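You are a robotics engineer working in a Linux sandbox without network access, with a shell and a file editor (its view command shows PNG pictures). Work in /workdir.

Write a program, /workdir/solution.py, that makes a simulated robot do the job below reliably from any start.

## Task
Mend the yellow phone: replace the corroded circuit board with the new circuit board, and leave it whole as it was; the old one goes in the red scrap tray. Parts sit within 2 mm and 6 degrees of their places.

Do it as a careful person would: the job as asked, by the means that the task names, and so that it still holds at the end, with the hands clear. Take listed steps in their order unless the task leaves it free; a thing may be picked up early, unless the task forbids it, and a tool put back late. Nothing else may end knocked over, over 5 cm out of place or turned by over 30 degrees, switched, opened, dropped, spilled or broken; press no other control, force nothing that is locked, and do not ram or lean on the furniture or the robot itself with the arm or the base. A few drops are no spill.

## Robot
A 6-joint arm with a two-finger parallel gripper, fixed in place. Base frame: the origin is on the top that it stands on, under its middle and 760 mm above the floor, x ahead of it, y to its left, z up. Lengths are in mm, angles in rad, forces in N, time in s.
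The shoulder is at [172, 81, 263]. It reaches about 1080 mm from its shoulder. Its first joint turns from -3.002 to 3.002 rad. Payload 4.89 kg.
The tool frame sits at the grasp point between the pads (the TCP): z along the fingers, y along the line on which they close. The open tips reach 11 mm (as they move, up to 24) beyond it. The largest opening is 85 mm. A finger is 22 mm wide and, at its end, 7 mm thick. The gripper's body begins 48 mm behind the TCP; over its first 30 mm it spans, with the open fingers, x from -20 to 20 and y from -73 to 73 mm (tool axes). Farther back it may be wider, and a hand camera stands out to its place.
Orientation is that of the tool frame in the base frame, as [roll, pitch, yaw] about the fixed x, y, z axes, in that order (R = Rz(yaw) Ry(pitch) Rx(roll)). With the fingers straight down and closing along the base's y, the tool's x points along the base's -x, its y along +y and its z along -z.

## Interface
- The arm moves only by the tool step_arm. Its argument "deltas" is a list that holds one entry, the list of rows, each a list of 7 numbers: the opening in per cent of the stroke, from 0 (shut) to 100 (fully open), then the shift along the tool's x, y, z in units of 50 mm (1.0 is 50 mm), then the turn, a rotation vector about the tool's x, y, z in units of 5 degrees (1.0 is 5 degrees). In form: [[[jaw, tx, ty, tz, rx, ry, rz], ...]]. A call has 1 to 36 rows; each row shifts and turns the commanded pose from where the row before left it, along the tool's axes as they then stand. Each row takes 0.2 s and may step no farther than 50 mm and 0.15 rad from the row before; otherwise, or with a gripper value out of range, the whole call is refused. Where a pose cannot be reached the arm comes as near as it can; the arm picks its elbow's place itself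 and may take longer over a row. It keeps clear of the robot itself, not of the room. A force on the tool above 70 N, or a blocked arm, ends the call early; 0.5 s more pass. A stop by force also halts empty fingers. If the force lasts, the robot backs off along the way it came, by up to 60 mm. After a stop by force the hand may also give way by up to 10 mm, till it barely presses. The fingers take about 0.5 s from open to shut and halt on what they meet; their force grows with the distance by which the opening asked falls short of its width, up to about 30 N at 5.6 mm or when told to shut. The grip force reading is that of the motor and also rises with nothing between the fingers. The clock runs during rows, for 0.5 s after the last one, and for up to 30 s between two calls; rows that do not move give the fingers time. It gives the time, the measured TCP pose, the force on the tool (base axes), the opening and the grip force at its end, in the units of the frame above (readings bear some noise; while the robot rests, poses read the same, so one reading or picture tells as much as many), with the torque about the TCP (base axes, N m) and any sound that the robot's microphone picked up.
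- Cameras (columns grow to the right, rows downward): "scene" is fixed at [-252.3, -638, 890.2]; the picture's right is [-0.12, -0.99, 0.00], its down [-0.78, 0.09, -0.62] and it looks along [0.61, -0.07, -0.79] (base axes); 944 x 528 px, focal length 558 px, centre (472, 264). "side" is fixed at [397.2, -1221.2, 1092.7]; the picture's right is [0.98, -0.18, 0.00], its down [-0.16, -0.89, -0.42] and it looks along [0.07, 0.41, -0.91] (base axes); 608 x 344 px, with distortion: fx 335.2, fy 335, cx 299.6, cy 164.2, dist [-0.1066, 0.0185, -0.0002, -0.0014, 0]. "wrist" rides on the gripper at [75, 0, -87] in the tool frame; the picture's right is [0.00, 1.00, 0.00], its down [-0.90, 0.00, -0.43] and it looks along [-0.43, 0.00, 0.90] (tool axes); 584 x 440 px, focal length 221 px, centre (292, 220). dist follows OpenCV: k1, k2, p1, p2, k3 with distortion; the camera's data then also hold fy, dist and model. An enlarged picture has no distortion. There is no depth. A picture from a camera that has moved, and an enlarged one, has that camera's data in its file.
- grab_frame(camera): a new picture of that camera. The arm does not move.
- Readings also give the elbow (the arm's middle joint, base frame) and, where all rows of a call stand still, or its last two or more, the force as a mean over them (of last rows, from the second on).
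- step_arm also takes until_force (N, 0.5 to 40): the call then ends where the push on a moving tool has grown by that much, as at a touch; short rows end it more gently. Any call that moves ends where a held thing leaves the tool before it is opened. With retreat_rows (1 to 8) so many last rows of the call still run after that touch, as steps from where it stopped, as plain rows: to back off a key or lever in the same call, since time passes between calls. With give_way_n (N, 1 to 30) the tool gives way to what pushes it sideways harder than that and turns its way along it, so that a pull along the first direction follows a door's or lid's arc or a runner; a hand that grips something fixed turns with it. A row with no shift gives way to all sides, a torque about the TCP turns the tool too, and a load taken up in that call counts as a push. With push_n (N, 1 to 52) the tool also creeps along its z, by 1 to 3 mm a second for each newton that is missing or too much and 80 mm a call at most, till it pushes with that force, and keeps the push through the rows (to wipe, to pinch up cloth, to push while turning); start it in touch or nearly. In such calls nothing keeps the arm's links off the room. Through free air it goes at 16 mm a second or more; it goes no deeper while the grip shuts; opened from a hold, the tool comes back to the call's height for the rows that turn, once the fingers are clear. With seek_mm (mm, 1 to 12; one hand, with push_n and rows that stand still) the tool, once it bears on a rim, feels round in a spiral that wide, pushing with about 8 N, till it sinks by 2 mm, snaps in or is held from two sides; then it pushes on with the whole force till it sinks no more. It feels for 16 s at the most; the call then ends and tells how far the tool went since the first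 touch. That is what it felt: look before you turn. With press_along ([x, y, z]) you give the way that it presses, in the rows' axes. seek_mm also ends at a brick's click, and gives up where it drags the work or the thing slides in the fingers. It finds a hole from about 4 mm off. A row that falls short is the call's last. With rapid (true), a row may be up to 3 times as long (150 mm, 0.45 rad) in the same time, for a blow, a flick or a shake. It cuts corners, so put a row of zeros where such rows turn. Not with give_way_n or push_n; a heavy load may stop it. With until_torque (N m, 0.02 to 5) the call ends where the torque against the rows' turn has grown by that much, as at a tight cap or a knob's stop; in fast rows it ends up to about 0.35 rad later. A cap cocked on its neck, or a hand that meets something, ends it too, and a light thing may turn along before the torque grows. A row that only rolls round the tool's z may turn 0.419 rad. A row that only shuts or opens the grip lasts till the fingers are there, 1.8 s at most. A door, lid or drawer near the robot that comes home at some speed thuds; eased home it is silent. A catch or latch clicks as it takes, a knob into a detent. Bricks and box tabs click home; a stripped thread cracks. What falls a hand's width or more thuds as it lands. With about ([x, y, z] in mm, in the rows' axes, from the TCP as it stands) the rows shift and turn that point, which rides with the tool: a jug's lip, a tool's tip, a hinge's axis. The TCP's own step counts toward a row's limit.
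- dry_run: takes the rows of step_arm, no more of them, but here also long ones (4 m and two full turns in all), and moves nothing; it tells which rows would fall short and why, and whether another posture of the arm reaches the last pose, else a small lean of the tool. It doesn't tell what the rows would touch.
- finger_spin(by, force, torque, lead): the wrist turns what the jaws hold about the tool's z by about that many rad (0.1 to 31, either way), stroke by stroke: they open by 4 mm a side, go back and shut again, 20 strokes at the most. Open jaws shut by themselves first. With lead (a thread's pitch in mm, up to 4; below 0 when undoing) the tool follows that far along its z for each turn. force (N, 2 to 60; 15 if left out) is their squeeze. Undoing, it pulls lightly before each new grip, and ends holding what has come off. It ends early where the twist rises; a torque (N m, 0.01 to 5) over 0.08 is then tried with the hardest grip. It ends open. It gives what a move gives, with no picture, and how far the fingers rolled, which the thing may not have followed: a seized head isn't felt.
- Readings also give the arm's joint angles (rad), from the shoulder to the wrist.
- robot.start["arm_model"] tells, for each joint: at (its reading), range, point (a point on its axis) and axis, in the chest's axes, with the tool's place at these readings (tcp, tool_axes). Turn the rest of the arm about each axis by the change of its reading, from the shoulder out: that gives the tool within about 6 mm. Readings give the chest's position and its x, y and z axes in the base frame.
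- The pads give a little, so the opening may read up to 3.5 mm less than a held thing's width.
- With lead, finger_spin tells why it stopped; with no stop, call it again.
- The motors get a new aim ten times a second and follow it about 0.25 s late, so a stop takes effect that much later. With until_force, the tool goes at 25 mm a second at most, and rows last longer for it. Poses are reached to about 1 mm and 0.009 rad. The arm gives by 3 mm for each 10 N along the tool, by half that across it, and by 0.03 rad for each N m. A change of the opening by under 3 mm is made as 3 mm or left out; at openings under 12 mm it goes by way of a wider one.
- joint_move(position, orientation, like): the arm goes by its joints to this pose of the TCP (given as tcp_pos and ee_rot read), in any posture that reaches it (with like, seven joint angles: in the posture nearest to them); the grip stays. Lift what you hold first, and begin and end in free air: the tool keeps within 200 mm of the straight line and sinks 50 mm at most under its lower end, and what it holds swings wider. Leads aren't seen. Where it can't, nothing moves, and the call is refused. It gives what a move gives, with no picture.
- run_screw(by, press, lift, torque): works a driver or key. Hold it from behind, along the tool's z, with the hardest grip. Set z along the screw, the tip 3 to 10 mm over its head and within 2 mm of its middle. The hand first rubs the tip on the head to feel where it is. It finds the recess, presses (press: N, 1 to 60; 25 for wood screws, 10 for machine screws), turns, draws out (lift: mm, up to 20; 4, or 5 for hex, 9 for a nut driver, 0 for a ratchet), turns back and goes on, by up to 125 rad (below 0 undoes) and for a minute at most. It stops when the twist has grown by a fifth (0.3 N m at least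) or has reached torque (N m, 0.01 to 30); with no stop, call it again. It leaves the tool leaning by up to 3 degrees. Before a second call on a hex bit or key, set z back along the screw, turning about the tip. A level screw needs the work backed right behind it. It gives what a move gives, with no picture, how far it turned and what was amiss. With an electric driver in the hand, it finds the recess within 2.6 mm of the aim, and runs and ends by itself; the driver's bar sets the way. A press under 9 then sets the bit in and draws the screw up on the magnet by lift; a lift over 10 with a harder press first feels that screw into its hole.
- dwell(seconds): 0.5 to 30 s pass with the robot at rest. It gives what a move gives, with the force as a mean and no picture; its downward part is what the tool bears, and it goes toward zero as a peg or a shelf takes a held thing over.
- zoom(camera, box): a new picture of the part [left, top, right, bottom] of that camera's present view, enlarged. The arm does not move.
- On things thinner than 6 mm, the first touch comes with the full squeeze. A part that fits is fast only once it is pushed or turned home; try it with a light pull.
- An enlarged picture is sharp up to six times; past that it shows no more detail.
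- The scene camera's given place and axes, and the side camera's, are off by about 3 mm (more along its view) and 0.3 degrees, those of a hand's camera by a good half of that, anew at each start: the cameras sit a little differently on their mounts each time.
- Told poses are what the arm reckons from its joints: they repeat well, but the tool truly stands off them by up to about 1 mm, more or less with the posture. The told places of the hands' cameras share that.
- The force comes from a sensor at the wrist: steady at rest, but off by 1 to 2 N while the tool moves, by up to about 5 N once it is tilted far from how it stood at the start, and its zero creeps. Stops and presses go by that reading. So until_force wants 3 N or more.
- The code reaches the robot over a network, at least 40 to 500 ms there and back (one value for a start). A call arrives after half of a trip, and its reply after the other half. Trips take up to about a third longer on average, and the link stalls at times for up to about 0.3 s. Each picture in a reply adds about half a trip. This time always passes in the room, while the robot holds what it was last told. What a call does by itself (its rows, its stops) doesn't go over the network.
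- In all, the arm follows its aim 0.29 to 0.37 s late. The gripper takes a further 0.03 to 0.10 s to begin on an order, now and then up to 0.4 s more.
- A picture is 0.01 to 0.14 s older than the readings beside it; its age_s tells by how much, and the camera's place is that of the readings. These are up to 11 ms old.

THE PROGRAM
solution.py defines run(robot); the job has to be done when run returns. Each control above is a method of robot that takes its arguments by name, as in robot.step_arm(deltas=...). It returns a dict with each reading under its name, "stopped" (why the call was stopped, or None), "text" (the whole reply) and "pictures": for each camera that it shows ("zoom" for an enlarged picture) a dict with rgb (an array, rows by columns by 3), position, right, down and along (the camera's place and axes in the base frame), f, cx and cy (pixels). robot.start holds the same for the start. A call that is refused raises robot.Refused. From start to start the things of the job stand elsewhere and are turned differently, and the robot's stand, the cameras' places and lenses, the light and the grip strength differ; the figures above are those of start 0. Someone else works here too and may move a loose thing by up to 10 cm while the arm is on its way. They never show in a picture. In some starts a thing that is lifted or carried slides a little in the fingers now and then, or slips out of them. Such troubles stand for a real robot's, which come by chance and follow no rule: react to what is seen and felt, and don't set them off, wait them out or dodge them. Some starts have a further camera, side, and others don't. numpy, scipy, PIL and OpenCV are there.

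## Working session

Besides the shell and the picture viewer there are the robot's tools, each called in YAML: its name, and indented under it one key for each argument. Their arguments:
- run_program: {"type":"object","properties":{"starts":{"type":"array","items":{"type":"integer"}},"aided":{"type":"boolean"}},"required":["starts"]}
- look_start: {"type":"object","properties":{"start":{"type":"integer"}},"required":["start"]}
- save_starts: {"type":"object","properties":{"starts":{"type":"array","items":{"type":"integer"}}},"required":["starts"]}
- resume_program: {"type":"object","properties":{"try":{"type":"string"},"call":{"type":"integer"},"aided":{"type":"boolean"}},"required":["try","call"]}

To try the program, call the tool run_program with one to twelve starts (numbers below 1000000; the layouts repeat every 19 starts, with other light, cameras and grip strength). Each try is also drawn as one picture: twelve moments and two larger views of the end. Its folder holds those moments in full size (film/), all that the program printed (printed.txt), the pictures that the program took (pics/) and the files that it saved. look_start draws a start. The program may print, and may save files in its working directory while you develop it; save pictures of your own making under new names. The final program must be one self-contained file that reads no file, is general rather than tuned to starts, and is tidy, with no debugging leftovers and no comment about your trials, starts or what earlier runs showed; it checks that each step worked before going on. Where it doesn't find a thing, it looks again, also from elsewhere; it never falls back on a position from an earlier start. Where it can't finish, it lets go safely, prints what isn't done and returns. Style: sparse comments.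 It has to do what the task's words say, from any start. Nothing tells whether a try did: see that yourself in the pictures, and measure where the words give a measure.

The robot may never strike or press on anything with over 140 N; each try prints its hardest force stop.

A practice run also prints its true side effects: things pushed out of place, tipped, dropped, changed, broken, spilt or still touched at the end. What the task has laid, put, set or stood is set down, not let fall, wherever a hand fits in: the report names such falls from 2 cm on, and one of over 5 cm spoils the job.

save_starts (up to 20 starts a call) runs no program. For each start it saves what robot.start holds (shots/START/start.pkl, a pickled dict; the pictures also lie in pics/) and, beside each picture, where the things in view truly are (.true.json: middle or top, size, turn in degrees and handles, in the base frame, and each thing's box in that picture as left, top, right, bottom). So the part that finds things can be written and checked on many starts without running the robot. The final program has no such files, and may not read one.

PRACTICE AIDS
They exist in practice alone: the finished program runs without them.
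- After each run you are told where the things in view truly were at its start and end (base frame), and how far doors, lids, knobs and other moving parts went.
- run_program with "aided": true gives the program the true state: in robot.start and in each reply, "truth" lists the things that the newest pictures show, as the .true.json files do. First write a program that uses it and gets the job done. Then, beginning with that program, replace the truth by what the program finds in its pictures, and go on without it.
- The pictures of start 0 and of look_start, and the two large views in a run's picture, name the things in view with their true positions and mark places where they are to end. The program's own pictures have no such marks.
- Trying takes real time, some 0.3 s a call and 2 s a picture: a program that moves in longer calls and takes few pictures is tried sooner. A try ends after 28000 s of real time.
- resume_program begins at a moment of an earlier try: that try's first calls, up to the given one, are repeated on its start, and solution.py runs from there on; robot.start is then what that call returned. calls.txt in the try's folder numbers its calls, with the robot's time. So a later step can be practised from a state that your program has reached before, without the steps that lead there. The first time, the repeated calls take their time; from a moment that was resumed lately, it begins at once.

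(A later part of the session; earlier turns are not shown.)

```bash
cd /workdir; cat src/30_arm.py src/35_bench.py
```

```text
# ---------------------------------------------------------------- moving

STROKE = 85.0
ROLL_LIMIT = 2.95
DOWN = np.array([0, 0, -1.0])


def lean_of(hand):
    return np.arccos(np.clip(-hand[2, 2], -1, 1))


def plumb(hand):
    axis = np.cross(hand[:3, 2], DOWN) / np.sinc(lean_of(hand) / np.pi)
    return pose(hand[:3, 3], pose(turn=axis)[:3, :3] @ hand[:3, :3])


class Arm:
    def __init__(self, robot):
        self.robot = robot
        self.mount = np.zeros(6)
        self.read(robot.start)
        self.aim = self.tool.copy()
        self.lens_places = [inv(self.tool) @ View(robot.start['pictures']['wrist']).told]
        self.opening = min(self.width, STROKE)
        self.heard = ''
        self.lost = False

    def read(self, reply):
        self.tool = pose(reply['tcp_pos'], Rotation.from_euler('xyz', reply['ee_rot']).as_matrix())
        self.force = np.array(reply.get('mean force', reply['wrist_force']), float)
        self.width = reply['width']
        self.roll = reply['joint angles'][-1]

    def send(self, rows, **options):
        """Runs rows of (shift in mm, turn in rad); returns why they were cut short, if they were."""
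        rows = [[100 * self.opening / STROKE, *map(float, np.r_[shift / 50, turn / np.radians(5)])] for shift, turn in rows]
        for first in range(0, len(rows), 36):
            reply = self.robot.step_arm(deltas=[rows[first:first + 36]], **options)
            self.read(reply)
            self.heard += str(reply.get('heard', ''))
            trace(reply, options); self.text = reply['text']  #dev
            if reply['stopped']:
                self.lost |= 'left the tool' in reply['stopped']
                self.aim = self.tool.copy()
                return reply['stopped']
        return None

    def move(self, *targets, step=40.0, free=False, **options):
        """Straight lines through the targets; `free` says that nothing is touched at the end."""
        rows = []
        for target in targets:
            shift, turn = (inv(self.aim) @ target)[:3, 3], self.turn_to(target)
            n = max(1, int(np.ceil(max(np.linalg.norm(shift) / step, np.linalg.norm(turn) / 0.14))))
            rows += [(Rotation.from_rotvec(-turn * i / n).apply(shift) / n, turn / n) for i in range(n)]
            self.aim = target.copy()
        stopped = self.send(rows + [(np.zeros(3), np.zeros(3))] * free, **options)
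        if free and not stopped:
            drift = inv(self.aim) @ self.tool
            short = np.linalg.norm(drift[:3, 3]) > 5 or np.linalg.norm(rotvec(drift)) > 0.04
            if short: say("SHORT", drift[:3, 3], rotvec(drift), [l[:110] for l in self.text.splitlines() if "reach" in l], loud=True)  #dev
            self.aim = self.tool.copy() if short else self.aim @ pose(0.25 * drift[:3, 3], 0.15 * rotvec(drift))
        return stopped

    def turn_to(self, target):
        return rotvec(inv(self.aim) @ target)

    def roll_at(self, target):
        """The last joint's angle at an upright tool pose, unwrapped."""
        bearing = lambda T: np.arctan2(T[1, 3], T[0, 3] - 60) - np.arcsin(min(1, 140 / np.hypot(T[1, 3], T[0, 3] - 60)))
        heading = lambda T: np.arctan2(T[1, 0], T[0, 0])
        return self.roll + wrap(bearing(target) - bearing(self.tool)) - wrap(heading(target) - heading(self.tool))

    def travel(self, target, height):
        """Up to `height` if need be, across with the hand upright, and down onto the target."""
        start, end = (raised(T, max(0, height - T[2, 3])) for T in (self.aim, target))
        way = [start] * bool(self.aim[2, 3] < height - 1) + [plumb(start)] * bool(lean_of(start) > 0.1)
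        turn = wrap(self.roll_at(target)) - self.roll
        way += [plumb(start) @ flat(0, 0, 0, turn / 2)] * bool(abs(turn) > 2.4)
        way += [plumb(end)] * bool(lean_of(end) > 0.1) + [end] + [target] * bool(target[2, 3] < height)
        return self.move(*way, free=True)

    def hold(self, rows=2):
        return self.send([(np.zeros(3), np.zeros(3))] * rows)

    def grip(self, opening):
        self.opening = float(np.clip(opening, 0, STROKE))
        return self.hold(3)

    def touch(self, target, force=4.0, step=1.0):
        """Moves straight toward the target and tells whether something stopped the tool."""
        start = self.aim[:3, 3].copy()
        way = target[:3, 3] - start
        stopped = self.move(target, step=step, until_force=force)
        if stopped and "row's line" in stopped:
            self.aim = pose(start + way * (way @ (self.tool[:3, 3] - start)) / (way @ way), target[:3, :3])
        return bool(stopped)

    def lift(self, height, **options):
        return self.move(raised(self.aim, height), **options)

    def blockers(self):
        half, tip = self.width / 2, tip_reach(self.width)
        solids = [corners((-45, 38), (-75, 75), (-62, -58))]
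        for s in (-1, 1):
            pad = corners((-11.5, 11.5), (s * (half - 0.2), s * (half + 13)), (tip - 38, tip + 0.5))
            link = np.vstack([corners((-14, 14), (s * (half + 3), s * (half + 19)), (tip - 32,)),
                              corners((-20, 20), (s * (half + 1), s * (half + 34)), (tip - 52,)),
                              corners((-20, 20), (s * (0.6 * half + 2), s * (half + 34)), (-62,))])
            solids += [pad, link]
        return [place(self.tool, solid) for solid in solids]

    def lens(self):
        mean = np.mean(self.lens_places, axis=0)
        return pose(mean[:3, 3], Rotation.from_matrix(mean[:3, :3]).as_matrix())

    def look(self, points=None, hidden=()):
        """A hand camera picture, enlarged onto the points if there are any."""
        if points is None:
            picture = self.robot.grab_frame(camera='wrist')['pictures']['wrist']
        else:
            lens = self.robot.start['pictures']['wrist']
            size = np.array(lens['rgb'].shape[1::-1])
            q = place(inv(self.tool @ self.lens()), points)
            uv = np.clip(lens['f'] * q[:, :2] / np.maximum(q[:, 2:], 5) + (lens['cx'], lens['cy']), 0, size)
            half = np.maximum(np.ptp(uv, axis=0), size / 6) / 2
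            middle = np.clip((uv.min(0) + uv.max(0)) / 2, half, size - half)
            box = [int(v) for v in np.r_[middle - half, middle + half]]
            picture = self.robot.zoom(camera='wrist', box=box)['pictures']['zoom']
        view = View(picture, self.mount, self.blockers() + list(hidden))
        self.lens_places.append(inv(self.tool) @ view.told)
        view.tool = view.told @ inv(self.lens())
        return view


# ---------------------------------------------------------------- planning

CLOTH, MAT, TRAY_FLOOR, RISER_TOP = 3.5, 8.0, 12.0, 15.0
MAT_SIZE = (500, 230)
UPRIGHT = np.array([[0, 1, 0], [1, 0, 0], [0, 0, -1.0]])
MAX_LEAN = 0.7
# Where the parts had best wait, relative to the phone.
BERTHS = {SHELL: (-105, 45), BLOCK: (-85, -55), COVER: (100, -72), BATTERY: (100, 10), SPEAKER: (100, 83)}

Grasp = namedtuple('Grasp', 'hand width opening usual')
Push = namedtuple('Push', 'cost hand opening shift poses')


def hand_points(opening):
    """Points on the underside of the fingers, the gripper's body and its camera."""
    half, tip = opening / 2, tip_reach(opening)
    profile = (0, 11.5, 9), (2.5, 12, 11.5), (6, 12, 13), (12, 12, 14), (20, 13, 16), (32, 15, 21), (52, 21, 35)
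    fingers = [corners(np.linspace(-x, x, 3 if back else 9), s * (half + np.linspace(0, y, 3 if back else 4)), (tip - back,))
               for back, x, y in profile for s in (-1, 1)]
    body = [corners(xs, np.linspace(-y, y, 7), (z,)) for xs, y, z in (((-45, 38), 75, -55), ((60, 100), 45, -70))]
    return np.vstack(fingers + body)


def top_of(box, T, x, y):
    """Height of a posed box over the points (x, y), zero beside it."""
    start, up = place(inv(T), np.stack([x, y, 0 * x], -1)), T[2, :3] + 1e-9
    a, b = (box.min(0) - start) / up, (box.max(0) - start) / up
    low, high = np.minimum(a, b).max(-1), np.maximum(a, b).min(-1)
    return np.where(low < high, high, 0)


class Bench:
    """Where everything is. Maps have cells of 1 mm in the frame in which the phone was first found."""
    HALF = (400, 250)

    def __init__(self, phone, parts):
        self.frame = phone
        self.where = {thing: phone for thing in [CHASSIS] + parts}
        self.stand, self.snags, self.dead_ends = None, [], []
        self.x, self.y = np.meshgrid(*(np.arange(-h, h + 1.0) for h in self.HALF))
        self.blue = np.zeros(self.x.shape, bool)
        self.mat = np.ones(self.x.shape, bool)

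    def add_view(self, view):
        image, seen, _, _ = view.rectify(raised(self.frame, MAT), self.HALF, 1.0)
        self.blue |= cv2.morphologyEx((hues(image)[1] & seen).astype(np.uint8), cv2.MORPH_CLOSE, np.ones((7, 7), np.uint8)) > 0
        within, around = (cv2.boxFilter(self.blue.astype(np.float32), -1, (MAT_SIZE[0] + k, MAT_SIZE[1] + k), normalize=False,
                                        borderType=cv2.BORDER_CONSTANT) for k in (1, 13))
        best = (2 * within - around).argmax()
        self.mat = (np.abs(self.x - self.x.flat[best]) <= MAT_SIZE[0] / 2) & (np.abs(self.y - self.y.flat[best]) <= MAT_SIZE[1] / 2)

    def strays(self, view, part):
        """Places where something of about the part's size covers the mat, though nothing is known to be there."""
        for T, box in self.solids(part):
            view.hide(place(T, box + 3 * np.sign(box - box.mean(0))))
        image, seen, _, _ = view.rectify(raised(self.frame, MAT), self.HALF, 1.0)
        odd = (seen & self.mat & self.blue & ~hues(image)[1]).astype(np.uint8)
        odd = cv2.morphologyEx(odd, cv2.MORPH_OPEN, np.ones((4, 4), np.uint8))
        _, _, stats, middles = cv2.connectedComponentsWithStats(cv2.dilate(odd, np.ones((5, 5), np.uint8)))
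        return [place(self.frame, (*(middle - self.HALF), 0)) for middle, area in zip(middles[1:], stats[1:, cv2.CC_STAT_AREA])
                if 80 + 0.3 * part.size ** 2 < area < 12 * part.size ** 2]

    def settled(self, part, T):
        """What seems to lie flat on the mat does so exactly."""
        on_mat = part.laid(T, self.frame[2, 3] + MAT)
        return on_mat if np.abs(place(T, part.box) - place(on_mat, part.box)).max() < 1.4 else T

    def on_mat(self, part, T):
        """Whether the part's middle is well inside the mat's edges."""
        return self.mat[self.cells(place(T, part.centre) + corners((-9, 9), (-9, 9), (0,)))].all()

    def in_tray(self, part, T):
        return part is OLD_BOARD and (np.abs(place(inv(self.where[TRAY]) @ T, part.box)[:, :2]) < TRAY.half).all()

    def overlap(self, part, other):
        """The share of a part that lies over or under another."""
        x, y, _ = place(self.where[part], part.body).T
        return np.mean(top_of(other.box, self.where[other], x, y) > 0)

    def solids(self, *without):
        fixed = [] if self.stand is None else [(self.stand, box) for box in RISERS]
        return fixed + self.snags + [(T, box) for thing, T in self.where.items() if thing not in without for box in thing.solids]

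    def add_snag(self, hand, opening):
        """Keeps the fingers from going again where a grip has failed."""
        depths = tip_reach(opening) + np.array([-7, 10])
        self.snags += [(hand, corners((-6, 6), s * (opening / 2 + np.array([1, 7])), depths)) for s in (-1, 1)]

    def highest(self, without):
        return max(place(T, box)[:, 2].max() for T, box in self.solids(without))

    def cells(self, points):
        cells = np.round(place(inv(self.frame), points)[..., :2] + self.HALF).astype(int)
        return cells[..., 1].clip(0, 2 * self.HALF[1]), cells[..., 0].clip(0, 2 * self.HALF[0])

    def relief(self, solids):
        heights = MAT * self.mat
        for T, box in solids:
            rows, cols = self.cells(place(T, box))
            window = np.s_[rows.min():rows.max() + 1, cols.min():cols.max() + 1]
            heights[window] = np.maximum(heights[window], top_of(box, inv(self.frame) @ T, self.x[window], self.y[window]))
        return heights

    def gauge(self, part, *without):
        """A function that tells how high the lowest of some points stands over what lies around the part."""
        floor = min(self.frame[2, 3] + CLOTH, place(self.where[part], part.box)[:, 2].min())
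        heights = np.maximum(self.relief(self.solids(part, *without)) + self.frame[2, 3], floor)
        return lambda points: (points[..., 2] - heights[self.cells(points)]).min(-1)

    def free_spot(self, part, taken):
        """A place on the mat near the part's berth with room all round, also for the fingers."""
        solids = self.solids(part) + taken + [(self.stand, NEW_BOARD.box)]
        depth = lambda mask: cv2.distanceTransform(mask.astype(np.uint8), cv2.DIST_L2, 5)
        room = np.minimum(depth(self.relief(solids) <= MAT), depth(self.blue & self.mat) * 2.5)
        least = lambda hx, hy: cv2.erode(room, np.ones((2 * int(hy) + 1, 2 * int(hx) + 1), np.uint8), borderValue=0)
        room = np.minimum(least(part.half[0] + 14, 12) + 6, least(*part.half))
        x, y = BERTHS.get(part, (0, 0))
        best = (np.hypot(self.x - x, self.y - y) + (26 - room).clip(0) ** 2).argmin()
        say('spot', part.name, self.x.flat[best], self.y.flat[best], room.flat[best])  #dev
        return self.frame @ flat(self.x.flat[best], self.y.flat[best] - part.middle[1], MAT - part.foot)


def jaw_frames(part, T):
    """Hand poses with the jaws on two opposite walls: (pose, width, points of a wall, cost)."""
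    pairs = [(0, part.width, part.middle[1], corners((0,), part.sides, (part.foot, part.top)), 0)]
    if part.ends:
        middle, half = np.mean(part.ends), min(part.half[0], 18.5)
        pairs.append((1, np.ptp(part.ends), middle, corners((-half, half), (middle,), (part.foot, part.top)), 2))
    for axis, width, middle, wall, cost in pairs:
        across = T[:3, axis]
        if abs(across[2]) > 0.8:
            continue
        down = unit(DOWN + across[2] * across)
        square = np.arctan2(np.cross(down, -T[:3, 2]) @ across, down @ -T[:3, 2])
        for pitch in {np.clip(square, -limit, limit) for limit in (MAX_LEAN, MAX_LEAN / 2, 0.06)}:
            along = Rotation.from_rotvec(pitch * across).apply(down)
            for y in (across, -across):
                hand = pose(place(T, (0, middle, part.tips)), np.column_stack([np.cross(y, along), y, along]))
                yield hand @ pose((0, 0, -tip_reach(width))), width, wall, cost + 5 * abs(square - pitch) + abs(pitch)
    # The block is small enough to be gripped at any angle, if only to get it into the open.
    for yaw in np.radians(np.arange(0, 360, 10)) if part is BLOCK else ():
        hand = flat(*place(T, part.centre), heading_of(T) + yaw) @ pose(turn=UPRIGHT)
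        width = np.ptp(place(T, part.box) @ hand[:3, 1])
        yield hand @ pose((0, 0, -tip_reach(width))), width, part.box, 12 + width


def best_grasp(part, T, gauge, dislike, spare=0.0):
    """The best grip that leaves room for the fingers, or None. `dislike` rates a hand pose."""
    best, best_cost = None, 50
    least_bite = spare + (24 if part in BOARDS else 12)
    for hand, width, wall, base_cost in jaw_frames(part, T):
        length, height = np.ptp(wall, axis=0)[:2].max(), part.top - part.foot
        slack = max(length / 2 - 8, 7)
        shifts = corners(np.linspace(-slack, slack, 13), (0,), np.arange(-6, 6.1, 0.5))
        spots = place(inv(hand) @ T, lattice(wall, min(0.8, height / 4))) - (0, 0, tip_reach(width))
        covered = (np.abs(spots[:, 0] - shifts[:, :1]) < 11) * np.clip((shifts[:, 2:] - spots[:, 2] - 1.5) / 2, 0, 1)
        bite = covered.mean(1) * length * height
        usual = (np.abs(shifts).max(1) < 0.1) & (base_cost < 0.9)
        firm = (bite >= least_bite) | (usual & (not spare))
        if not firm.any():
            continue
        shifts, bite, usual = shifts[firm], bite[firm], usual[firm]
        costs = base_cost + dislike(hand) + np.where(usual, 0, 1 + 40 / bite + np.abs(shifts) @ (0.1, 0, 0.3))
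        for margin, penalty in ((9, 0), (6.5, 0.8), (4, 2.5)):
            spread = hand_points(width + margin)
            points = np.vstack([hand_points(width), spread, spread - (0, 0, 12)])
            total = np.where(gauge(place(hand, points + shifts[:, None])) > 0.4, costs + penalty, np.inf)
            k = total.argmin()
            if total[k] < best_cost:
                best, best_cost = Grasp(hand @ pose(shifts[k]), width, width + margin, usual[k] and not penalty), total[k]
    return best


def track(part, T, way, gauge):
    """The poses, 4 mm apart, through which a pushed part slides and settles until something is in its way."""
    body, poses = part.core[gauge(place(T, part.core)[:, None]) > -2.5], [T]
    while len(poses) < 45 and len(body):
        T = pose(4 * way) @ T
        centre, gaps = place(T, part.centre), gauge(place(T, body)[:, None])
        if gaps.min() < -2.5:
            break
        if part is not BLOCK:
            levers = np.c_[np.ones(len(body)), (place(T, body) - centre)[:, :2]]
            rise, a, b = linprog((1, 0, 0), -levers, gaps, bounds=[(-99, 9), (-0.2, 0.2), (-0.2, 0.2)]).x
            T = pose(centre + (0, 0, rise), (b, -a, 0)) @ pose(-centre) @ T
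        poses.append(T)
    return poses


def pushes(part, poses, way, gauge, dislike):
    """The most central push, if there is one, for each number of steps along a track."""
    centre, side, found = place(poses[0], part.centre), np.cross(way, DOWN), {}
    ahead, beside = ((place(poses[0], part.body) - centre) @ axis for axis in (way, side))
    for opening, aside in [(14, 0)] * (part is not BLOCK) + [(0, d) for d in (0, 5, -5, 10, -10, 17, -17)]:
        lane = np.abs(beside - aside) < opening / 2 + 8
        if not lane.any():
            continue
        back = ahead[lane].min()
        edge, tcp = part.body[lane & (ahead < back + 4)], (centre + (back - 14) * way + aside * side) * (1, 1, 0)
        hand = min((pose(tcp, np.column_stack([x, np.cross(DOWN, x), DOWN])) for x in (way, -way)), key=dislike)
        fingers = place(hand, hand_points(opening))
        ground, floor, top = -gauge(fingers), -np.inf, np.inf
        for k in range(1, len(poses)):
            shift = 4 * k * way
            floor = max(floor, -gauge(fingers + shift))
            top = min(top, place(poses[k - 1], edge)[:, 2].max() + tip_reach(opening))
            if floor > top - 0.7 or dislike(pose(shift) @ hand) > 50:
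                break
            grounded = top - 7 < floor + 1 < ground + 1.3
            height = floor - 1.5 if grounded else max(top - 7, floor + min(1.2, (top - floor) / 2))
            found.setdefault(k, Push(0.8 * max(k, 4 - k) + abs(aside), raised(hand, height), opening, shift, poses[:k + 1]))
    return found


def best_push(part, T, gauge, dislike, rate):
    """The straight push whose outcome `rate` likes best, even if it ends a little short or long."""
    best = Push(np.inf, *[None] * 4)
    for angle in heading_of(T) + np.arange(0, 6, np.pi / (4 if part is BLOCK else 2)):
        way = np.array([np.cos(angle), np.sin(angle), 0])
        poses, rates = track(part, T, way, gauge), {}
        for k, push in pushes(part, poses, way, gauge, dislike).items():
            if push.cost < best.cost:
                ends = max(k - 1, 1), k, min(k + 1, len(poses) - 1)
                rates.update({end: rate(poses[end]) for end in ends if end not in rates})
                best = min(best, push._replace(cost=push.cost + sum(rates[end] for end in ends)), key=lambda push: push.cost)
    return best


def landing(part, T, hold, width, gauge, dislike):
    """A hand pose that sets the held part down at T, or turned round on that spot; None if none has room."""
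    if gauge(place(T, part.core)) < -2.5:
        return None
    options = []
    for yaw in (0, np.pi) + (np.pi / 2, -np.pi / 2) * (part.symmetry == 4):
        square = turned(T, part.centre, (0, 0, yaw)) @ inv(hold)
        if abs(square[2, 1]) > 0.15:
            square = plumb(square)
        lean = np.arctan2(-square[2, 0], -square[2, 2])
        for limit in (MAX_LEAN, 0.5, 0.3):
            tip = lean - np.clip(lean, -limit, limit)
            hand = square @ pose(turn=(0, tip, 0))
            hand = pose(place(T, part.centre) - place(hand @ hold, part.centre)) @ hand
            hand = raised(hand, T[2, 3] + part.foot - place(hand @ hold, part.box)[:, 2].min())
            fall = max(0, -gauge(place(hand, hand_points(width))))
            if fall < 12:
                options.append((dislike(hand) + fall + 15 * min(tip ** 2, abs(tip)) + 0.3 * abs(yaw), raised(hand, fall)))
    cost, hand = min(options, key=lambda option: option[0], default=(np.inf, None))
    return hand if cost < 80 else None
```

```bash
cd /workdir; cat src/40_job.py
```

```text
# ---------------------------------------------------------------- the job

class Slip(Exception):
    pass


class Job:
    def __init__(self, robot):
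        self.robot, self.arm = robot, Arm(robot)
        self.bench = None
        self.inside, self.scrapped = [OLD_BOARD] + STACK[1:], False
        self.held = self.hold = self.span = None
        watch(self)  #dev

    @property
    def phone(self):
        return self.bench.where[CHASSIS]

    def dislike(self, hand, T=None):
        """Rates a hand pose by the wrist's range, also for where it would put the part at T into the phone."""
        barred = lambda hand: abs(wrap(self.arm.roll_at(hand))) > ROLL_LIMIT - 0.5 * lean_of(hand)
        at_seat = hand if T is None else self.phone @ inv(T) @ hand
        wrist = np.linalg.norm(place(hand, (0, 0, -240))[:2])
        return 100 * barred(hand) + 60 * (wrist < 308) + 8 * (wrist < 360) + 2 * barred(at_seat) + 0.2 * (1 - at_seat[:3, 0] @ self.phone[:3, 1])

    def upright(self, T, y, z, back=0):
        """An upright hand at (0, y, z) in the level frame of T, turned round if the arm needs that, and set back."""
        hands = [level(T) @ flat(0, y, 0, yaw) @ pose((0, -back, z), UPRIGHT) for yaw in (0, np.pi)]
        return min(hands, key=lambda hand: self.dislike(hand, level(T)))

    def over(self, point, yaw=None):
        """A level frame on the bench under a point."""
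        return flat(*point[:2], self.phone[2, 3], yaw_of(self.phone) if yaw is None else yaw)

    def go(self, target, opening=None):
        """Travels to above the target, high enough to clear all on the mat even if the held part slides."""
        arm = self.arm
        opening = arm.opening if opening is None else opening
        points = hand_points(min(arm.width, opening))
        if self.held:
            box = place(self.hold, self.held.box)
            slide = np.clip(tip_reach(arm.width) - 2.5 - box[:, 2].min(), 0, 8)
            points = np.vstack([hand_points(arm.width), box + (0, 0, slide)])
        safe = self.bench.highest(self.held) + max((points @ -T[2, :3]).max() for T in (arm.aim, target))
        for margin in (4, 6, 40):
            if arm.aim[2, 3] < safe + margin - 1:
                arm.lift(safe + margin - arm.aim[2, 3])
                self.check_grip()
            arm.opening = opening
            stopped = arm.travel(raised(target, max(0, safe + margin - target[2, 3])), safe + margin)
            self.check_grip()
            if not stopped:
                return
        raise Trouble('the arm met something on its way')

    def check_grip(self):
        if self.held and (self.arm.lost or self.arm.width < self.span - 3.5):
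            raise Slip

    # finding things

    def find_phone(self):
        arm, pictures, home = self.arm, self.robot.start['pictures'], self.arm.aim.copy()
        for swing in (0, 0.3, -0.3, 0.7, -0.7):
            if swing:
                arm.travel(flat(0, 0, 0, swing) @ home, home[2, 3])
                pictures = {name: self.robot.grab_frame(camera=name)['pictures'][name] for name in pictures}
            spots = sorted((spot for picture in pictures.values() for spot in yellow_spots(View(picture))), key=lambda s: -s[0])
            for _, spot in spots[:4]:
                arm.travel(pose(spot + (0, 0, 130) - 45 * arm.aim[:3, 0], arm.aim[:3, :3]), home[2, 3])
                view = arm.look(spot + corners((-110, 110), (-110, 110), (50,)))
                T, quality = search(SHELL, view, [flat(*spot)], 50, np.pi, (3, 3, 3, 0.003, 0.003, 0.1))
                note('phone', view, SHELL, T, quality)  #dev
                if quality > SEEN and self.calibrate(level(T)):
                    return
        raise Trouble('the yellow phone was not found')

    def calibrate(self, phone):
        """Fixes the hand camera's mount and the phone's pose from three sides and a touch."""
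        arm, sightings = self.arm, []
        self.bench = Bench(phone, self.inside)
        way = np.sign(wrap(arm.roll_at(phone @ pose(turn=UPRIGHT))))
        for yaw, back in ((way * np.pi, 48), (way * np.pi / 2, 62), (0, 48)):
            self.go(phone @ flat(0, 0, 0, yaw) @ pose((0, -back, 82), UPRIGHT))
            view = arm.look(SHELL.around(phone, 14))
            T, quality = search(SHELL, view, [phone], 15, 0.05, (3, 3, 3, 0.006, 0.006, 0.1))
            note('view', view, SHELL, T, quality)  #dev
            if quality > SEEN:
                sightings.append((view, T))
        if len(sightings) < 2 or quality < SEEN:
            return False
        self.go(self.upright(phone, 5, 58 + tip_reach(30)), opening=30)
        if not arm.touch(raised(arm.aim, -18), step=1.5):
            return False
        arm.lift(-1.3)
        phone = raised(phone, arm.tool[2, 3] - tip_reach(arm.width) - SHELL.top - phone[2, 3])
        arm.lift(8)
        arm.mount[:], phone = reconcile(SHELL, sightings, phone)
        say('calib', phone[:3, 3], np.degrees(rotvec(phone)), arm.mount * (1, 1, 1, 1e3, 1e3, 1e3), [round(agreement(SHELL, [v], phone), 2) for v, _ in sightings])  #dev
        self.bench = Bench(level(phone), self.inside)
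        set_ref(self.phone)  #dev
        return True

    def survey(self):
        """Finds the new board, the tray and the free parts of the mat from above."""
        bench = self.bench
        best = {NEW_BOARD: (None, 0), TRAY: (None, 0)}
        for across in (0, -150, 150):
            self.go(self.upright(self.phone @ flat(across, 0), 0, 250, back=65), opening=STROKE)
            for side in (-1, 1):
                middle = self.phone @ flat(side * 160 + across / 2, 0)
                view = self.arm.look(place(middle, corners((-170, 170), (-140, 140), (MAT,))))
                bench.add_view(view)
                for thing, foot in ((NEW_BOARD, RISER_TOP), (TRAY, MAT)):
                    found = search(thing, view, [raised(middle, foot - thing.foot)], 130, np.pi, LYING)
                    note('survey', view, thing, *found)  #dev
                    best[thing] = max(best[thing], found, key=lambda result: result[1])
            if best[NEW_BOARD][1] > SEEN and best[TRAY][1] > 0.35:
                bench.stand = bench.where[NEW_BOARD] = NEW_BOARD.laid(best[NEW_BOARD][0], self.phone[2, 3] + RISER_TOP)
                bench.where[TRAY] = TRAY.laid(best[TRAY][0], self.phone[2, 3] + MAT)
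                return
        raise Trouble('the new board and the scrap tray were not both found')

    def look(self, points):
        return self.arm.look(points, [self.held.around(self.arm.tool @ self.hold, 1.5)] if self.held else ())

    def sight(self, part, spread):
        """The pose of a part that is close to where it is believed to be, else None."""
        T = self.bench.where[part]
        look, side = max(((look, side) for look, first in part.looks for side in part.alike(first)),
                         key=lambda pair: (T @ inv(pair[1]))[2, 2])
        view = self.look(part.around(T, 12))
        T, quality = search(look, view, [T @ inv(side)], 10, 0.8 if part is BLOCK else 0.3, spread)
        note('see', view, look, T, quality)  #dev
        return self.bench.settled(look, T) @ side if quality > part.certain else None

    def see(self, part, spread):
        T = self.sight(part, spread)
        if T is not None:
            self.bench.where[part] = T
        return T is not None

    def find(self, part):
        T = self.bench.where[part]
        back, height = {CHASSIS: (40, 75), TRAY: (40, 130)}.get(part, (0, 0))
        hand = self.upright(self.over(place(T, part.centre), yaw_of(T)), 0, height, back)
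        self.go(hand, opening=min(part.width + 9, STROKE))
        if not self.see(part, LYING if part in (BLOCK, CHASSIS, TRAY) else FREE):
            self.hunt(part)

    def haunts(self, part):
        """Where to look for a lost part, likeliest first: (centre, turn of the hand, reach, swing, whether it may lean)."""
        centre = self.over(place(self.bench.where[part], part.centre))
        yield centre, 0, 42 if part is BLOCK else 70, 0.8, True
        for turn in (0, np.pi / 2):
            self.go(self.upright(centre @ flat(0, 0, 0, turn), 0, 200, back=70), opening=STROKE)
            view = self.arm.look(place(centre, corners((-150, 150), (-150, 150), (MAT,))))
            spots = sorted(self.bench.strays(view, part), key=lambda spot: np.linalg.norm(spot - centre[:3, 3]))
            note('strays', view, None, None, 0, str([place(inv(self.phone), s)[:2].round() for s in spots]))  #dev
            for spot in spots[:3]:
                yield self.over(spot), turn, part.size + 8, np.pi, True
        yield centre, 0, 120, np.pi, False
        yield centre, np.pi / 2, 70, np.pi, True
        yield centre, np.pi, 190, np.pi, False

    def hunt(self, part):
        """Looks for a part that has fallen or been moved, ever more widely and from several sides."""
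        last = self.bench.where[part]
        heading = wrap(yaw_of(last) - yaw_of(self.phone))
        for centre, turn, reach, swing, leaning in self.haunts(part):
            self.go(self.upright(centre @ flat(0, 0, 0, turn), 0, 150, back=70), opening=STROKE)
            radius = min(reach, 5 * part.size)
            steps = np.linspace(radius - reach, reach - radius, int(np.ceil(reach / radius - 0.1)))
            finds = []
            for x, y, _ in corners(steps, steps, (0,)):
                window, half = centre @ flat(x, y), radius + part.size
                view = self.arm.look(place(window, corners((-half, half), (-half, half), (25,))))
                for look, side in part.looks:
                    stances = look.stances(heading, leaning)
                    found = scan(look, view, window @ flat(0, 0, 0, heading), radius, swing if look is part else np.pi, stances)
                    finds += [(quality - 0.6 * (look.certain - part.certain), view, look, side, T) for quality, T in found]
                note('scan', view, *max(((look, T, quality) for quality, v, look, _, T in finds if v is view), key=lambda f: f[2], default=(None, None, 0)))  #dev
            tried = []
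            for quality, view, look, side, T in sorted(finds, key=lambda find: -find[0]):
                if quality < 0.4 or len(tried) == 3:
                    break
                if all(other is not look or np.linalg.norm(look.apart(T, U)[0]) > 4 for other, U in tried):
                    tried.append((look, T))
                    if self.confirm(part, view, look, side, T, last):
                        return
        raise Trouble(f'the {part.name} was not found')

    def confirm(self, part, view, look, side, T, last):
        """Checks a sighting from nearer by and from the side, and that the part rests on something there."""
        bench, gauge = self.bench, self.bench.gauge(part)
        if self.is_twin(part, T):
            return False
        point = place(T, look.middle)
        ray = (point - view.eye()) / (view.eye() - point)[2]
        resting = T
        for _ in range(3):
            resting = pose(gauge(place(resting @ side, part.core)) * ray) @ resting
        self.go(self.upright(self.over(point, yaw_of(T)), 0, max(85, point[2] + 50), back=10), opening=STROKE)
        second = self.arm.look(np.vstack([look.around(T, 12), look.around(resting, 12)]))
        guesses = [resting, T, pose(6 * ray) @ T, pose(-6 * ray) @ T]
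        guesses += [turned(guess, look.middle, (0, 0, np.pi)) for guess in guesses if look is not part]
        near, quality = search(look, second, guesses, 12, 0.15, LOOSE)
        if near is None:
            return False
        seen = place(near, look.middle)
        T, _ = fit(look, [view, second], pose(crossing([(view.eye(), point), (second.eye(), seen)]) - seen) @ near, LOOSE)
        quality = [agreement(look, [v], T) for v in (view, second)]
        gap = gauge(place(T @ side, part.core))
        note('hunt', second, look, T, quality[1], f'{quality[0]:.2f} gap {gap:.1f}')  #dev
        rests = -4 < gap < 5 or part in (CHASSIS, TRAY) or (np.mean(quality) > 0.85 and part is not BLOCK)
        if np.mean(quality) < look.certain or min(quality) < look.certain - 0.12 or not rests:
            return False
        bench.where[part] = min(part.alike(bench.settled(look, T) @ side), key=lambda T: part.apart(last, T)[1])
        say('FOUND', look.name, place(inv(self.phone) @ T, look.middle).round(), np.degrees(rotvec(inv(self.phone) @ T)).round(), loud=True)  #dev
        if part in self.inside and np.abs((place(bench.where[part], part.box) - place(self.phone, part.box))[:, 2]).max() > 3:
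            self.inside.remove(part)
        return True

    def is_twin(self, part, T):
        """Whether what was taken for one board is the other."""
        return part in BOARDS and np.linalg.norm(part.apart(T, self.bench.where[BOARDS[part is OLD_BOARD]])[0]) < 5

    def neighbours(self, part):
        """The loose things near a part, nearest first."""
        where = self.bench.where
        centre = lambda thing: place(where[thing], thing.centre)
        gap = lambda other: np.linalg.norm(centre(other) - centre(part)) - other.size - part.size
        return sorted((other for other in where.keys() - {part, CHASSIS, *self.inside} if gap(other) < 50), key=gap)

    def review(self, part):
        """Finds a part again after a mishap, and the things around it, which may have been shifted too."""
        self.hunt(part)
        bench, where = self.bench, self.bench.where
        centre = self.over(place(where[part], part.centre))
        self.go(self.upright(centre, 0, 150, back=70))
        view = self.arm.look(place(centre, corners((-140, 140), (-120, 120), (25,))), [part.around(where[part], 1)])
        for other in self.neighbours(part):
            before = where[other]
            near = search(other, view, [before], 10, 0.3, LYING)
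            T, quality = near if near[1] > 0.75 else search(other, view, [before], 110, 1.0, LYING)
            note('review', view, other, T, quality, f'{near[1]:.2f}')  #dev
            if quality > 0.75 and not self.is_twin(other, T):
                where[other] = bench.settled(other, T)
            elif near[1] < 0.3 and bench.overlap(other, part) < 0.2:
                with suppress(Trouble):
                    self.find(other)
            if np.linalg.norm(other.apart(before, where[other])[0]) > 4:
                bench.snags = []

    def anchor(self):
        """Measures the phone's place anew by the topmost thing that is fixed in it."""
        where = self.bench.where
        if not self.inside and self.bench.overlap(NEW_BOARD, CHASSIS) > 0.5:
            return
        for mark in (SHELL, COVER, SPEAKER, *BOARDS, CHASSIS):
            if mark in self.inside + [CHASSIS]:
                before = where[mark]
                self.find(mark)
                if mark in self.inside + [CHASSIS]:
                    shift = mark.laid(where[mark], 0) @ inv(mark.laid(before, 0))
                    say('anchor', mark.name, (inv(self.phone) @ shift @ self.phone)[:3, 3], np.degrees(yaw_of(shift)))  #dev
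< truncated lines 267-339 >
...h.add_snag(hand, opening)

    def work_loose(self):
        """Pulls lightly and twists a little, so that a clipped part comes off and the holder stays put."""
        arm = self.arm
        start, pulled = arm.tool[2, 3], raised(arm.aim, 3.2)
        for twist in (0, 0.018, -0.018, 0.03, -0.03):
            arm.move(pulled @ flat(0, 0, 0, twist))
            say('pull', twist, arm.tool[2, 3] - start, arm.force[2], arm.heard)  #dev
            if 'pop' in arm.heard or arm.tool[2, 3] > start + 2:
                if twist:
                    arm.move(pulled)
                return True
        arm.move(raised(pulled, -3.2))
        return False

    def pick(self, part):
        """One try at gripping a part; if it fails, the next try starts from a better footing."""
        arm, where = self.arm, self.bench.where
        T, grasp = where[part], self.plan(part)
        if grasp is None:
            return self.make_room(part)
        say('grasp', part.name, place(inv(T), grasp.hand[:3, 3]) - (0, part.middle[1], 0), np.degrees(rotvec(inv(pose(turn=UPRIGHT)) @ inv(T) @ grasp.hand)), grasp.opening)  #dev
        self.go(grasp.hand @ pose((0, 0, -25)), opening=grasp.opening)
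        if not self.see(part, LYING):
            if part in self.inside:
                self.anchor()
            return self.find(part)
        shift, turn = part.apart(T, where[part])
        if np.linalg.norm(shift) > 3 or turn * part.size > 3:
            return
        hand = where[part] @ inv(T) @ grasp.hand
        way = [hand @ pose((0, 0, -25))] * bool(lean_of(hand) > 0.1) + [hand]
        if any(arm.touch(target, force=6, step=4) for target in way) and np.linalg.norm((arm.tool - hand)[:3, 3]) > 1.5:
            say('blocked', part.name, (inv(hand) @ arm.tool)[:3, 3], loud=True)  #dev
            self.bench.add_snag(arm.tool, grasp.opening)
            return self.review(part)
        arm.lost, arm.heard = False, ''
        span = min(grasp.width, part.width)
        arm.grip(span - 8)
        hold = pose((inv(arm.tool) @ hand)[:3, 3] * (1, 0, 1)) @ inv(hand) @ where[part]
        if span - 3 < arm.width < grasp.width + 3 and (not (part.snaps and part in self.inside) or self.work_loose()):
            self.held, self.hold, self.span = part, hold, span
            self.bench.snags, self.bench.dead_ends = [], []
            return
        say('missed', part.name, arm.width, loud=True)  #dev
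        arm.grip(grasp.opening)
        self.bench.add_snag(hand, grasp.opening)
        self.review(part)

    def lift_off(self, part):
        """Lifts the held part clear; a loose board that comes along with it is put back and eased off."""
        arm = self.arm
        if part in self.inside:
            self.inside.remove(part)
            if part in (COVER, BLOCK):
                board = self.inside[0]
                arm.lift(1 if part.snaps else 4, step=1.5)
                for twist in (0.015, -0.015) * 4:
                    T = self.sight(board, FREE)
                    if T is None or board.apart(self.bench.where[board], T)[0][2] < 1.3:
                        break
                    say('CLING', loud=True)  #dev
                    arm.move(raised(arm.aim, -3.5) @ flat(0, 0, 0, twist), arm.aim, step=1.5)
        arm.lift(8, step=1.5)
        self.check_grip()

    def in_hand(self):
        """Measures how the held part sits between the fingers."""
        part = self.held
        self.check_grip()
        view = self.arm.look(part.around(self.arm.tool @ self.hold, 8))
        T = view.tool @ self.hold
        spread = (0.15, 3, 0.3, 0.01, 0.004, 0.01) if part is BLOCK else (0.15, 3, 1, 0.05, 0.04 if part in BOARDS else 0.004, 0.01)
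        found, quality = search(part, view, [T], 8, 0.0, spread)
        if quality < 0.8:
            slid = [nudged(part, T, (0, 0, z, pitch, 0, 0)) for z in (0, -3) for pitch in (0, -0.15, 0.15, -0.35, 0.35)]
            found, quality = max((found, quality), search(part, view, slid, 10, 0.0, spread), key=lambda result: result[1])
        note('in hand', view, part, found, quality, ref=T)  #dev
        if quality > 0.5:
            self.hold = inv(view.tool) @ turned(found, part.centre, (0, -rotvec(inv(T) @ found)[1], 0))
        return quality > 0.5

    def tips(self):
        """The ends of the fingertips in the held part's frame."""
        return place(inv(self.hold), corners((-11, 11), (0,), (tip_reach(self.held.width),)))

    def holds_well(self):
        """Whether the fingers are where the part's seat has room for them."""
        part, hand, tips = self.held, inv(self.hold), self.tips()
        return (abs(hand[0, 1]) > 0.99 and hand[2, 2] < -0.99 and tips[:, 2].min() > part.tips - (1.0 if part is BLOCK else 2.0)
                and abs(tips[:, 1].mean() - part.middle[1]) < max(8, part.half[1] / 2.2) and self.dislike(self.phone @ hand) < 50)

    def release(self, extra):
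        self.bench.where[self.held] = self.arm.tool @ self.hold
        self.held = None
        self.arm.grip(max(self.span, self.arm.width) + extra)

    def set_down(self, T, back_off=0):
        """Lowers the held part onto a flat surface; it is let go only if it lands at T's height."""
        arm, part = self.arm, self.held
        for attempt in range(2):
            hand = landing(part, T, self.hold, self.span, self.bench.gauge(part), self.dislike)
            if hand is None:
                return False
            self.go(hand)
            if not arm.touch(raised(hand, 3), force=5, step=5):
                arm.touch(raised(hand, -12))
            self.check_grip()
            say('set down', part.name, arm.tool[2, 3] - hand[2, 3], np.degrees(np.arccos(np.clip((hand @ self.hold)[2, 2], -1, 1))), np.degrees(lean_of(hand)))  #dev
            if arm.tool[2, 3] < hand[2, 3] + 2.5:
                if back_off:
                    arm.lift(back_off)
                self.release(4)
                self.bench.where[part] = part.laid(self.bench.where[part], T[2, 3] + part.foot)
                return True
            self.go(hand)
            self.in_hand()
        return False

    def park(self, part, taken=()):
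        if part is NEW_BOARD and (self.set_down(self.bench.stand) or self.perch(part)):
            return
        for attempt in range(4):
            T = self.bench.free_spot(part, list(taken))
            if self.set_down(T):
                return
            taken = [*taken, (T, part.box)]
        raise Trouble(f'there is no room for the {part.name}')

    def perch(self, part):
        """Lays a board on top of the pins, where the fingers can get a deep hold of it."""
        return self.set_down(self.phone @ flat(0, 4, PIN_TOP - part.foot))

    def lay_in_tray(self, part):
        where = self.bench.where
        for attempt in range(6):
            tray = where[TRAY]
            self.go(level(tray) @ flat(0, 25 * (attempt % 3 - 1) * (attempt > 1)) @ inv(self.hold))
            view = self.look(TRAY.around(tray, 100))
            found, quality = search(TRAY, view, [tray], 110, 0.8, LYING)
            note('tray', view, TRAY, found, quality)  #dev
            if quality > TRAY.certain:
                where[TRAY] = TRAY.laid(found, self.phone[2, 3] + MAT)
                if np.linalg.norm(found[:2, 3] - tray[:2, 3]) < 15 and self.set_down(raised(where[TRAY], TRAY_FLOOR - part.foot), 4):
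                    # Open fingers wedge between the tray's walls and would lift it.
                    return self.arm.grip(part.width - 8)
        raise Trouble('the corroded board could not be laid in the tray')

    def seat(self, part):
        if part is BLOCK:
            return NEW_BOARD.laid(self.bench.where[NEW_BOARD], self.phone[2, 3] + NEW_BOARD.foot)
        return self.phone

    def insert(self, part):
        """Lowers the held part into its seat, or parks it if it will not go in as it is held."""
        arm, seat = self.arm, self.seat(part)
        if self.holds_well():
            self.go(seat @ inv(self.hold))
            arm.heard = ''
            for dx, dy in ((0, 0), (0, 0), (0, 0.7), (0, -0.7), (0.7, 0), (-0.7, 0)):
                if not (self.in_hand() and self.holds_well()):
                    break
                # The rim stops the fingers early when they hold a board; the pins guide it the rest of the way.
                target = seat @ flat(dx, dy, max(0, RIM - self.tips()[:, 2].min())) @ inv(self.hold)
                above = raised(target, 12 if part is SHELL else 7.5)
                arm.move(above, free=True)
                self.check_grip()
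                touched = arm.touch(raised(target, -4))
                self.check_grip()
                arm.lift(-1.3)
                say('bear', part.name, (inv(seat) @ arm.tool @ self.hold)[:3, 3], arm.force, arm.heard)  #dev
                if not touched:
                    break
                if arm.tool[2, 3] - target[2, 3] < (2.8 if part.snaps else 1.3):
                    arm.move(arm.tool)
                    return self.release(7)
                arm.move(above)
        say('not inserted', part.name, loud=True)  #dev
        self.park(part)

    def press(self, part, along):
        """Presses a clipped part home with the shut fingertips."""
        arm = self.arm
        top = self.upright(self.bench.where[part], part.middle[1] + along, part.top + tip_reach(0))
        self.go(top, opening=0)
        arm.touch(raised(top, -4), step=1.5)
        start, bearing = arm.aim.copy(), arm.force[2]
        for depth in (3, 6, 8, 10, 12, 14, 16):
            arm.move(raised(start, -depth))
            say('press', depth, arm.tool[2, 3] - top[2, 3], arm.force[2] - bearing, arm.width, arm.heard)  #dev
            if 'snap' in arm.heard or arm.force[2] - bearing > 36:
                break
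        arm.move(raised(start, 6))

    # the steps

    def transfer(self, part, put):
        """Tries to pick a part up, hands it to `put` and finds out where it has ended."""
        self.pick(part)
        if not self.held:
            return False
        try:
            self.lift_off(part)
            put(part)
        except Slip:
            say('SLIP', part.name, loud=True)  #dev
            self.bench.where[part], self.held = self.arm.tool @ self.hold, None
            self.review(part)
        else:
            self.find(part)
        return True

    def repeat(self, part, put, done):
        for attempt in range(20):
            if done(part):
                return
            self.transfer(part, put)
        raise Trouble(f'the {part.name} could not be brought to its place')

    def has_room(self, part):
        grasp = self.plan(part)
        return grasp is not None and grasp.usual

    def lies_free(self, part):
        heights = place(self.bench.where[part], part.box)[::2, 2] - self.phone[2, 3]
        if part is NEW_BOARD:
            return any(np.abs(heights - top).max() < 1.5 for top in (RISER_TOP, PIN_TOP)) and self.plan(part) is not None
        return np.abs(heights - MAT).max() < 2 and self.has_room(part)

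    def lies_in_tray(self, part):
        T = self.bench.where[part]
        if place(T, part.box)[:, 2].max() > self.phone[2, 3] + TRAY.top:
            return False
        self.find(TRAY)
        return self.bench.in_tray(part, T)

    def sits(self, part, height):
        """Whether the part is over its seat and at most that far above it."""
        seat, T = self.seat(part), self.bench.where[part]
        shift, turn = part.apart(seat, T)
        say('sits', part.name, shift, np.degrees(turn))  #dev
        return np.linalg.norm(shift[:2]) < 1.7 and -1.5 < shift[2] < height and turn < min(0.08, 1.6 / part.size)

    def is_home(self, part):
        """Checks that a part is in its place, and presses it home if it clips."""
        if not part.snaps:
            return self.sits(part, 1.1)
        for along in (0, -0.4, 0.4):
            if not self.sits(part, 2.6):
                return False
            self.press(part, along * part.half[1])
            self.find(part)
            if self.sits(part, 1.1 if 'snap' in self.arm.heard else 0.5):
                return True
        return False

    def put_aside(self, part):
        self.repeat(part, self.park, self.lies_free)

    def scrap(self):
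        """Takes the corroded board to the tray, or checks that it still lies there."""
        self.scrapped = False
        if OLD_BOARD in self.inside:
            self.repeat(OLD_BOARD, lambda part: self.perch(part) or self.lay_in_tray(part), lambda part: part not in self.inside)
        else:
            self.find(OLD_BOARD)
        self.repeat(OLD_BOARD, self.lay_in_tray, self.lies_in_tray)
        self.scrapped = True

    def install(self, part):
        """One try at fitting a part. If it fails, the part is put aside and those under it are checked."""
        if part is NEW_BOARD:
            if not self.has_room(part):
                for other in self.neighbours(part)[:1]:
                    self.transfer(other, self.park)
            self.anchor()
        if not any(self.transfer(part, self.insert) for _ in range(20)):
            raise Trouble(f'the {part.name} could not be picked up')
        if self.is_home(part):
            return self.inside.append(part)
        if self.sits(part, 2.6):
            self.inside.append(part)
        self.put_aside(part)
        self.anchor()
        below = STACK[:STACK.index(part)]
        for other in below[STACK.index(COVER):] or below:
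            self.find(other)
            if not (self.sits(other, 1.1) or self.is_home(other)):
                while other in below:
                    self.put_aside(below.pop())
                break
        self.inside = below

    def mend(self):
        self.find_phone()
        self.survey()
        for part in STACK[:0:-1]:
            self.put_aside(part)
        self.scrap()
        for attempt in range(24):
            self.install(STACK[len(self.inside)])
            if self.inside == STACK:
                return self.scrap()
        raise Trouble(f'the {STACK[len(self.inside)].name} would not go in')

    def undone(self):
        steps = [] if self.scrapped else ['put the corroded board in the tray']
        return steps + [f'fit the {part.name}' for part in STACK if part not in self.inside]

    def leave(self):
        """Sets down what is still held and lifts the hand clear."""
        if self.held:
            try:
                self.park(self.held)
            except Exception:
                self.arm.touch(raised(self.arm.aim, -90), step=3)
                self.release(4)
        self.arm.lift(80)


def run(robot):
    job = Job(robot)
    try:
        job.mend()
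        print('The phone is mended.')
    except Exception as trouble:
        print(f'Stopped: {trouble}. Not done:', '; '.join(job.undone()))
        import traceback; traceback.print_exc(limit=-3, file=__import__('sys').stdout)  #dev
        note('end', job.arm.look(), None, None, 0)  #dev
    dump()  #dev
    job.leave()
```

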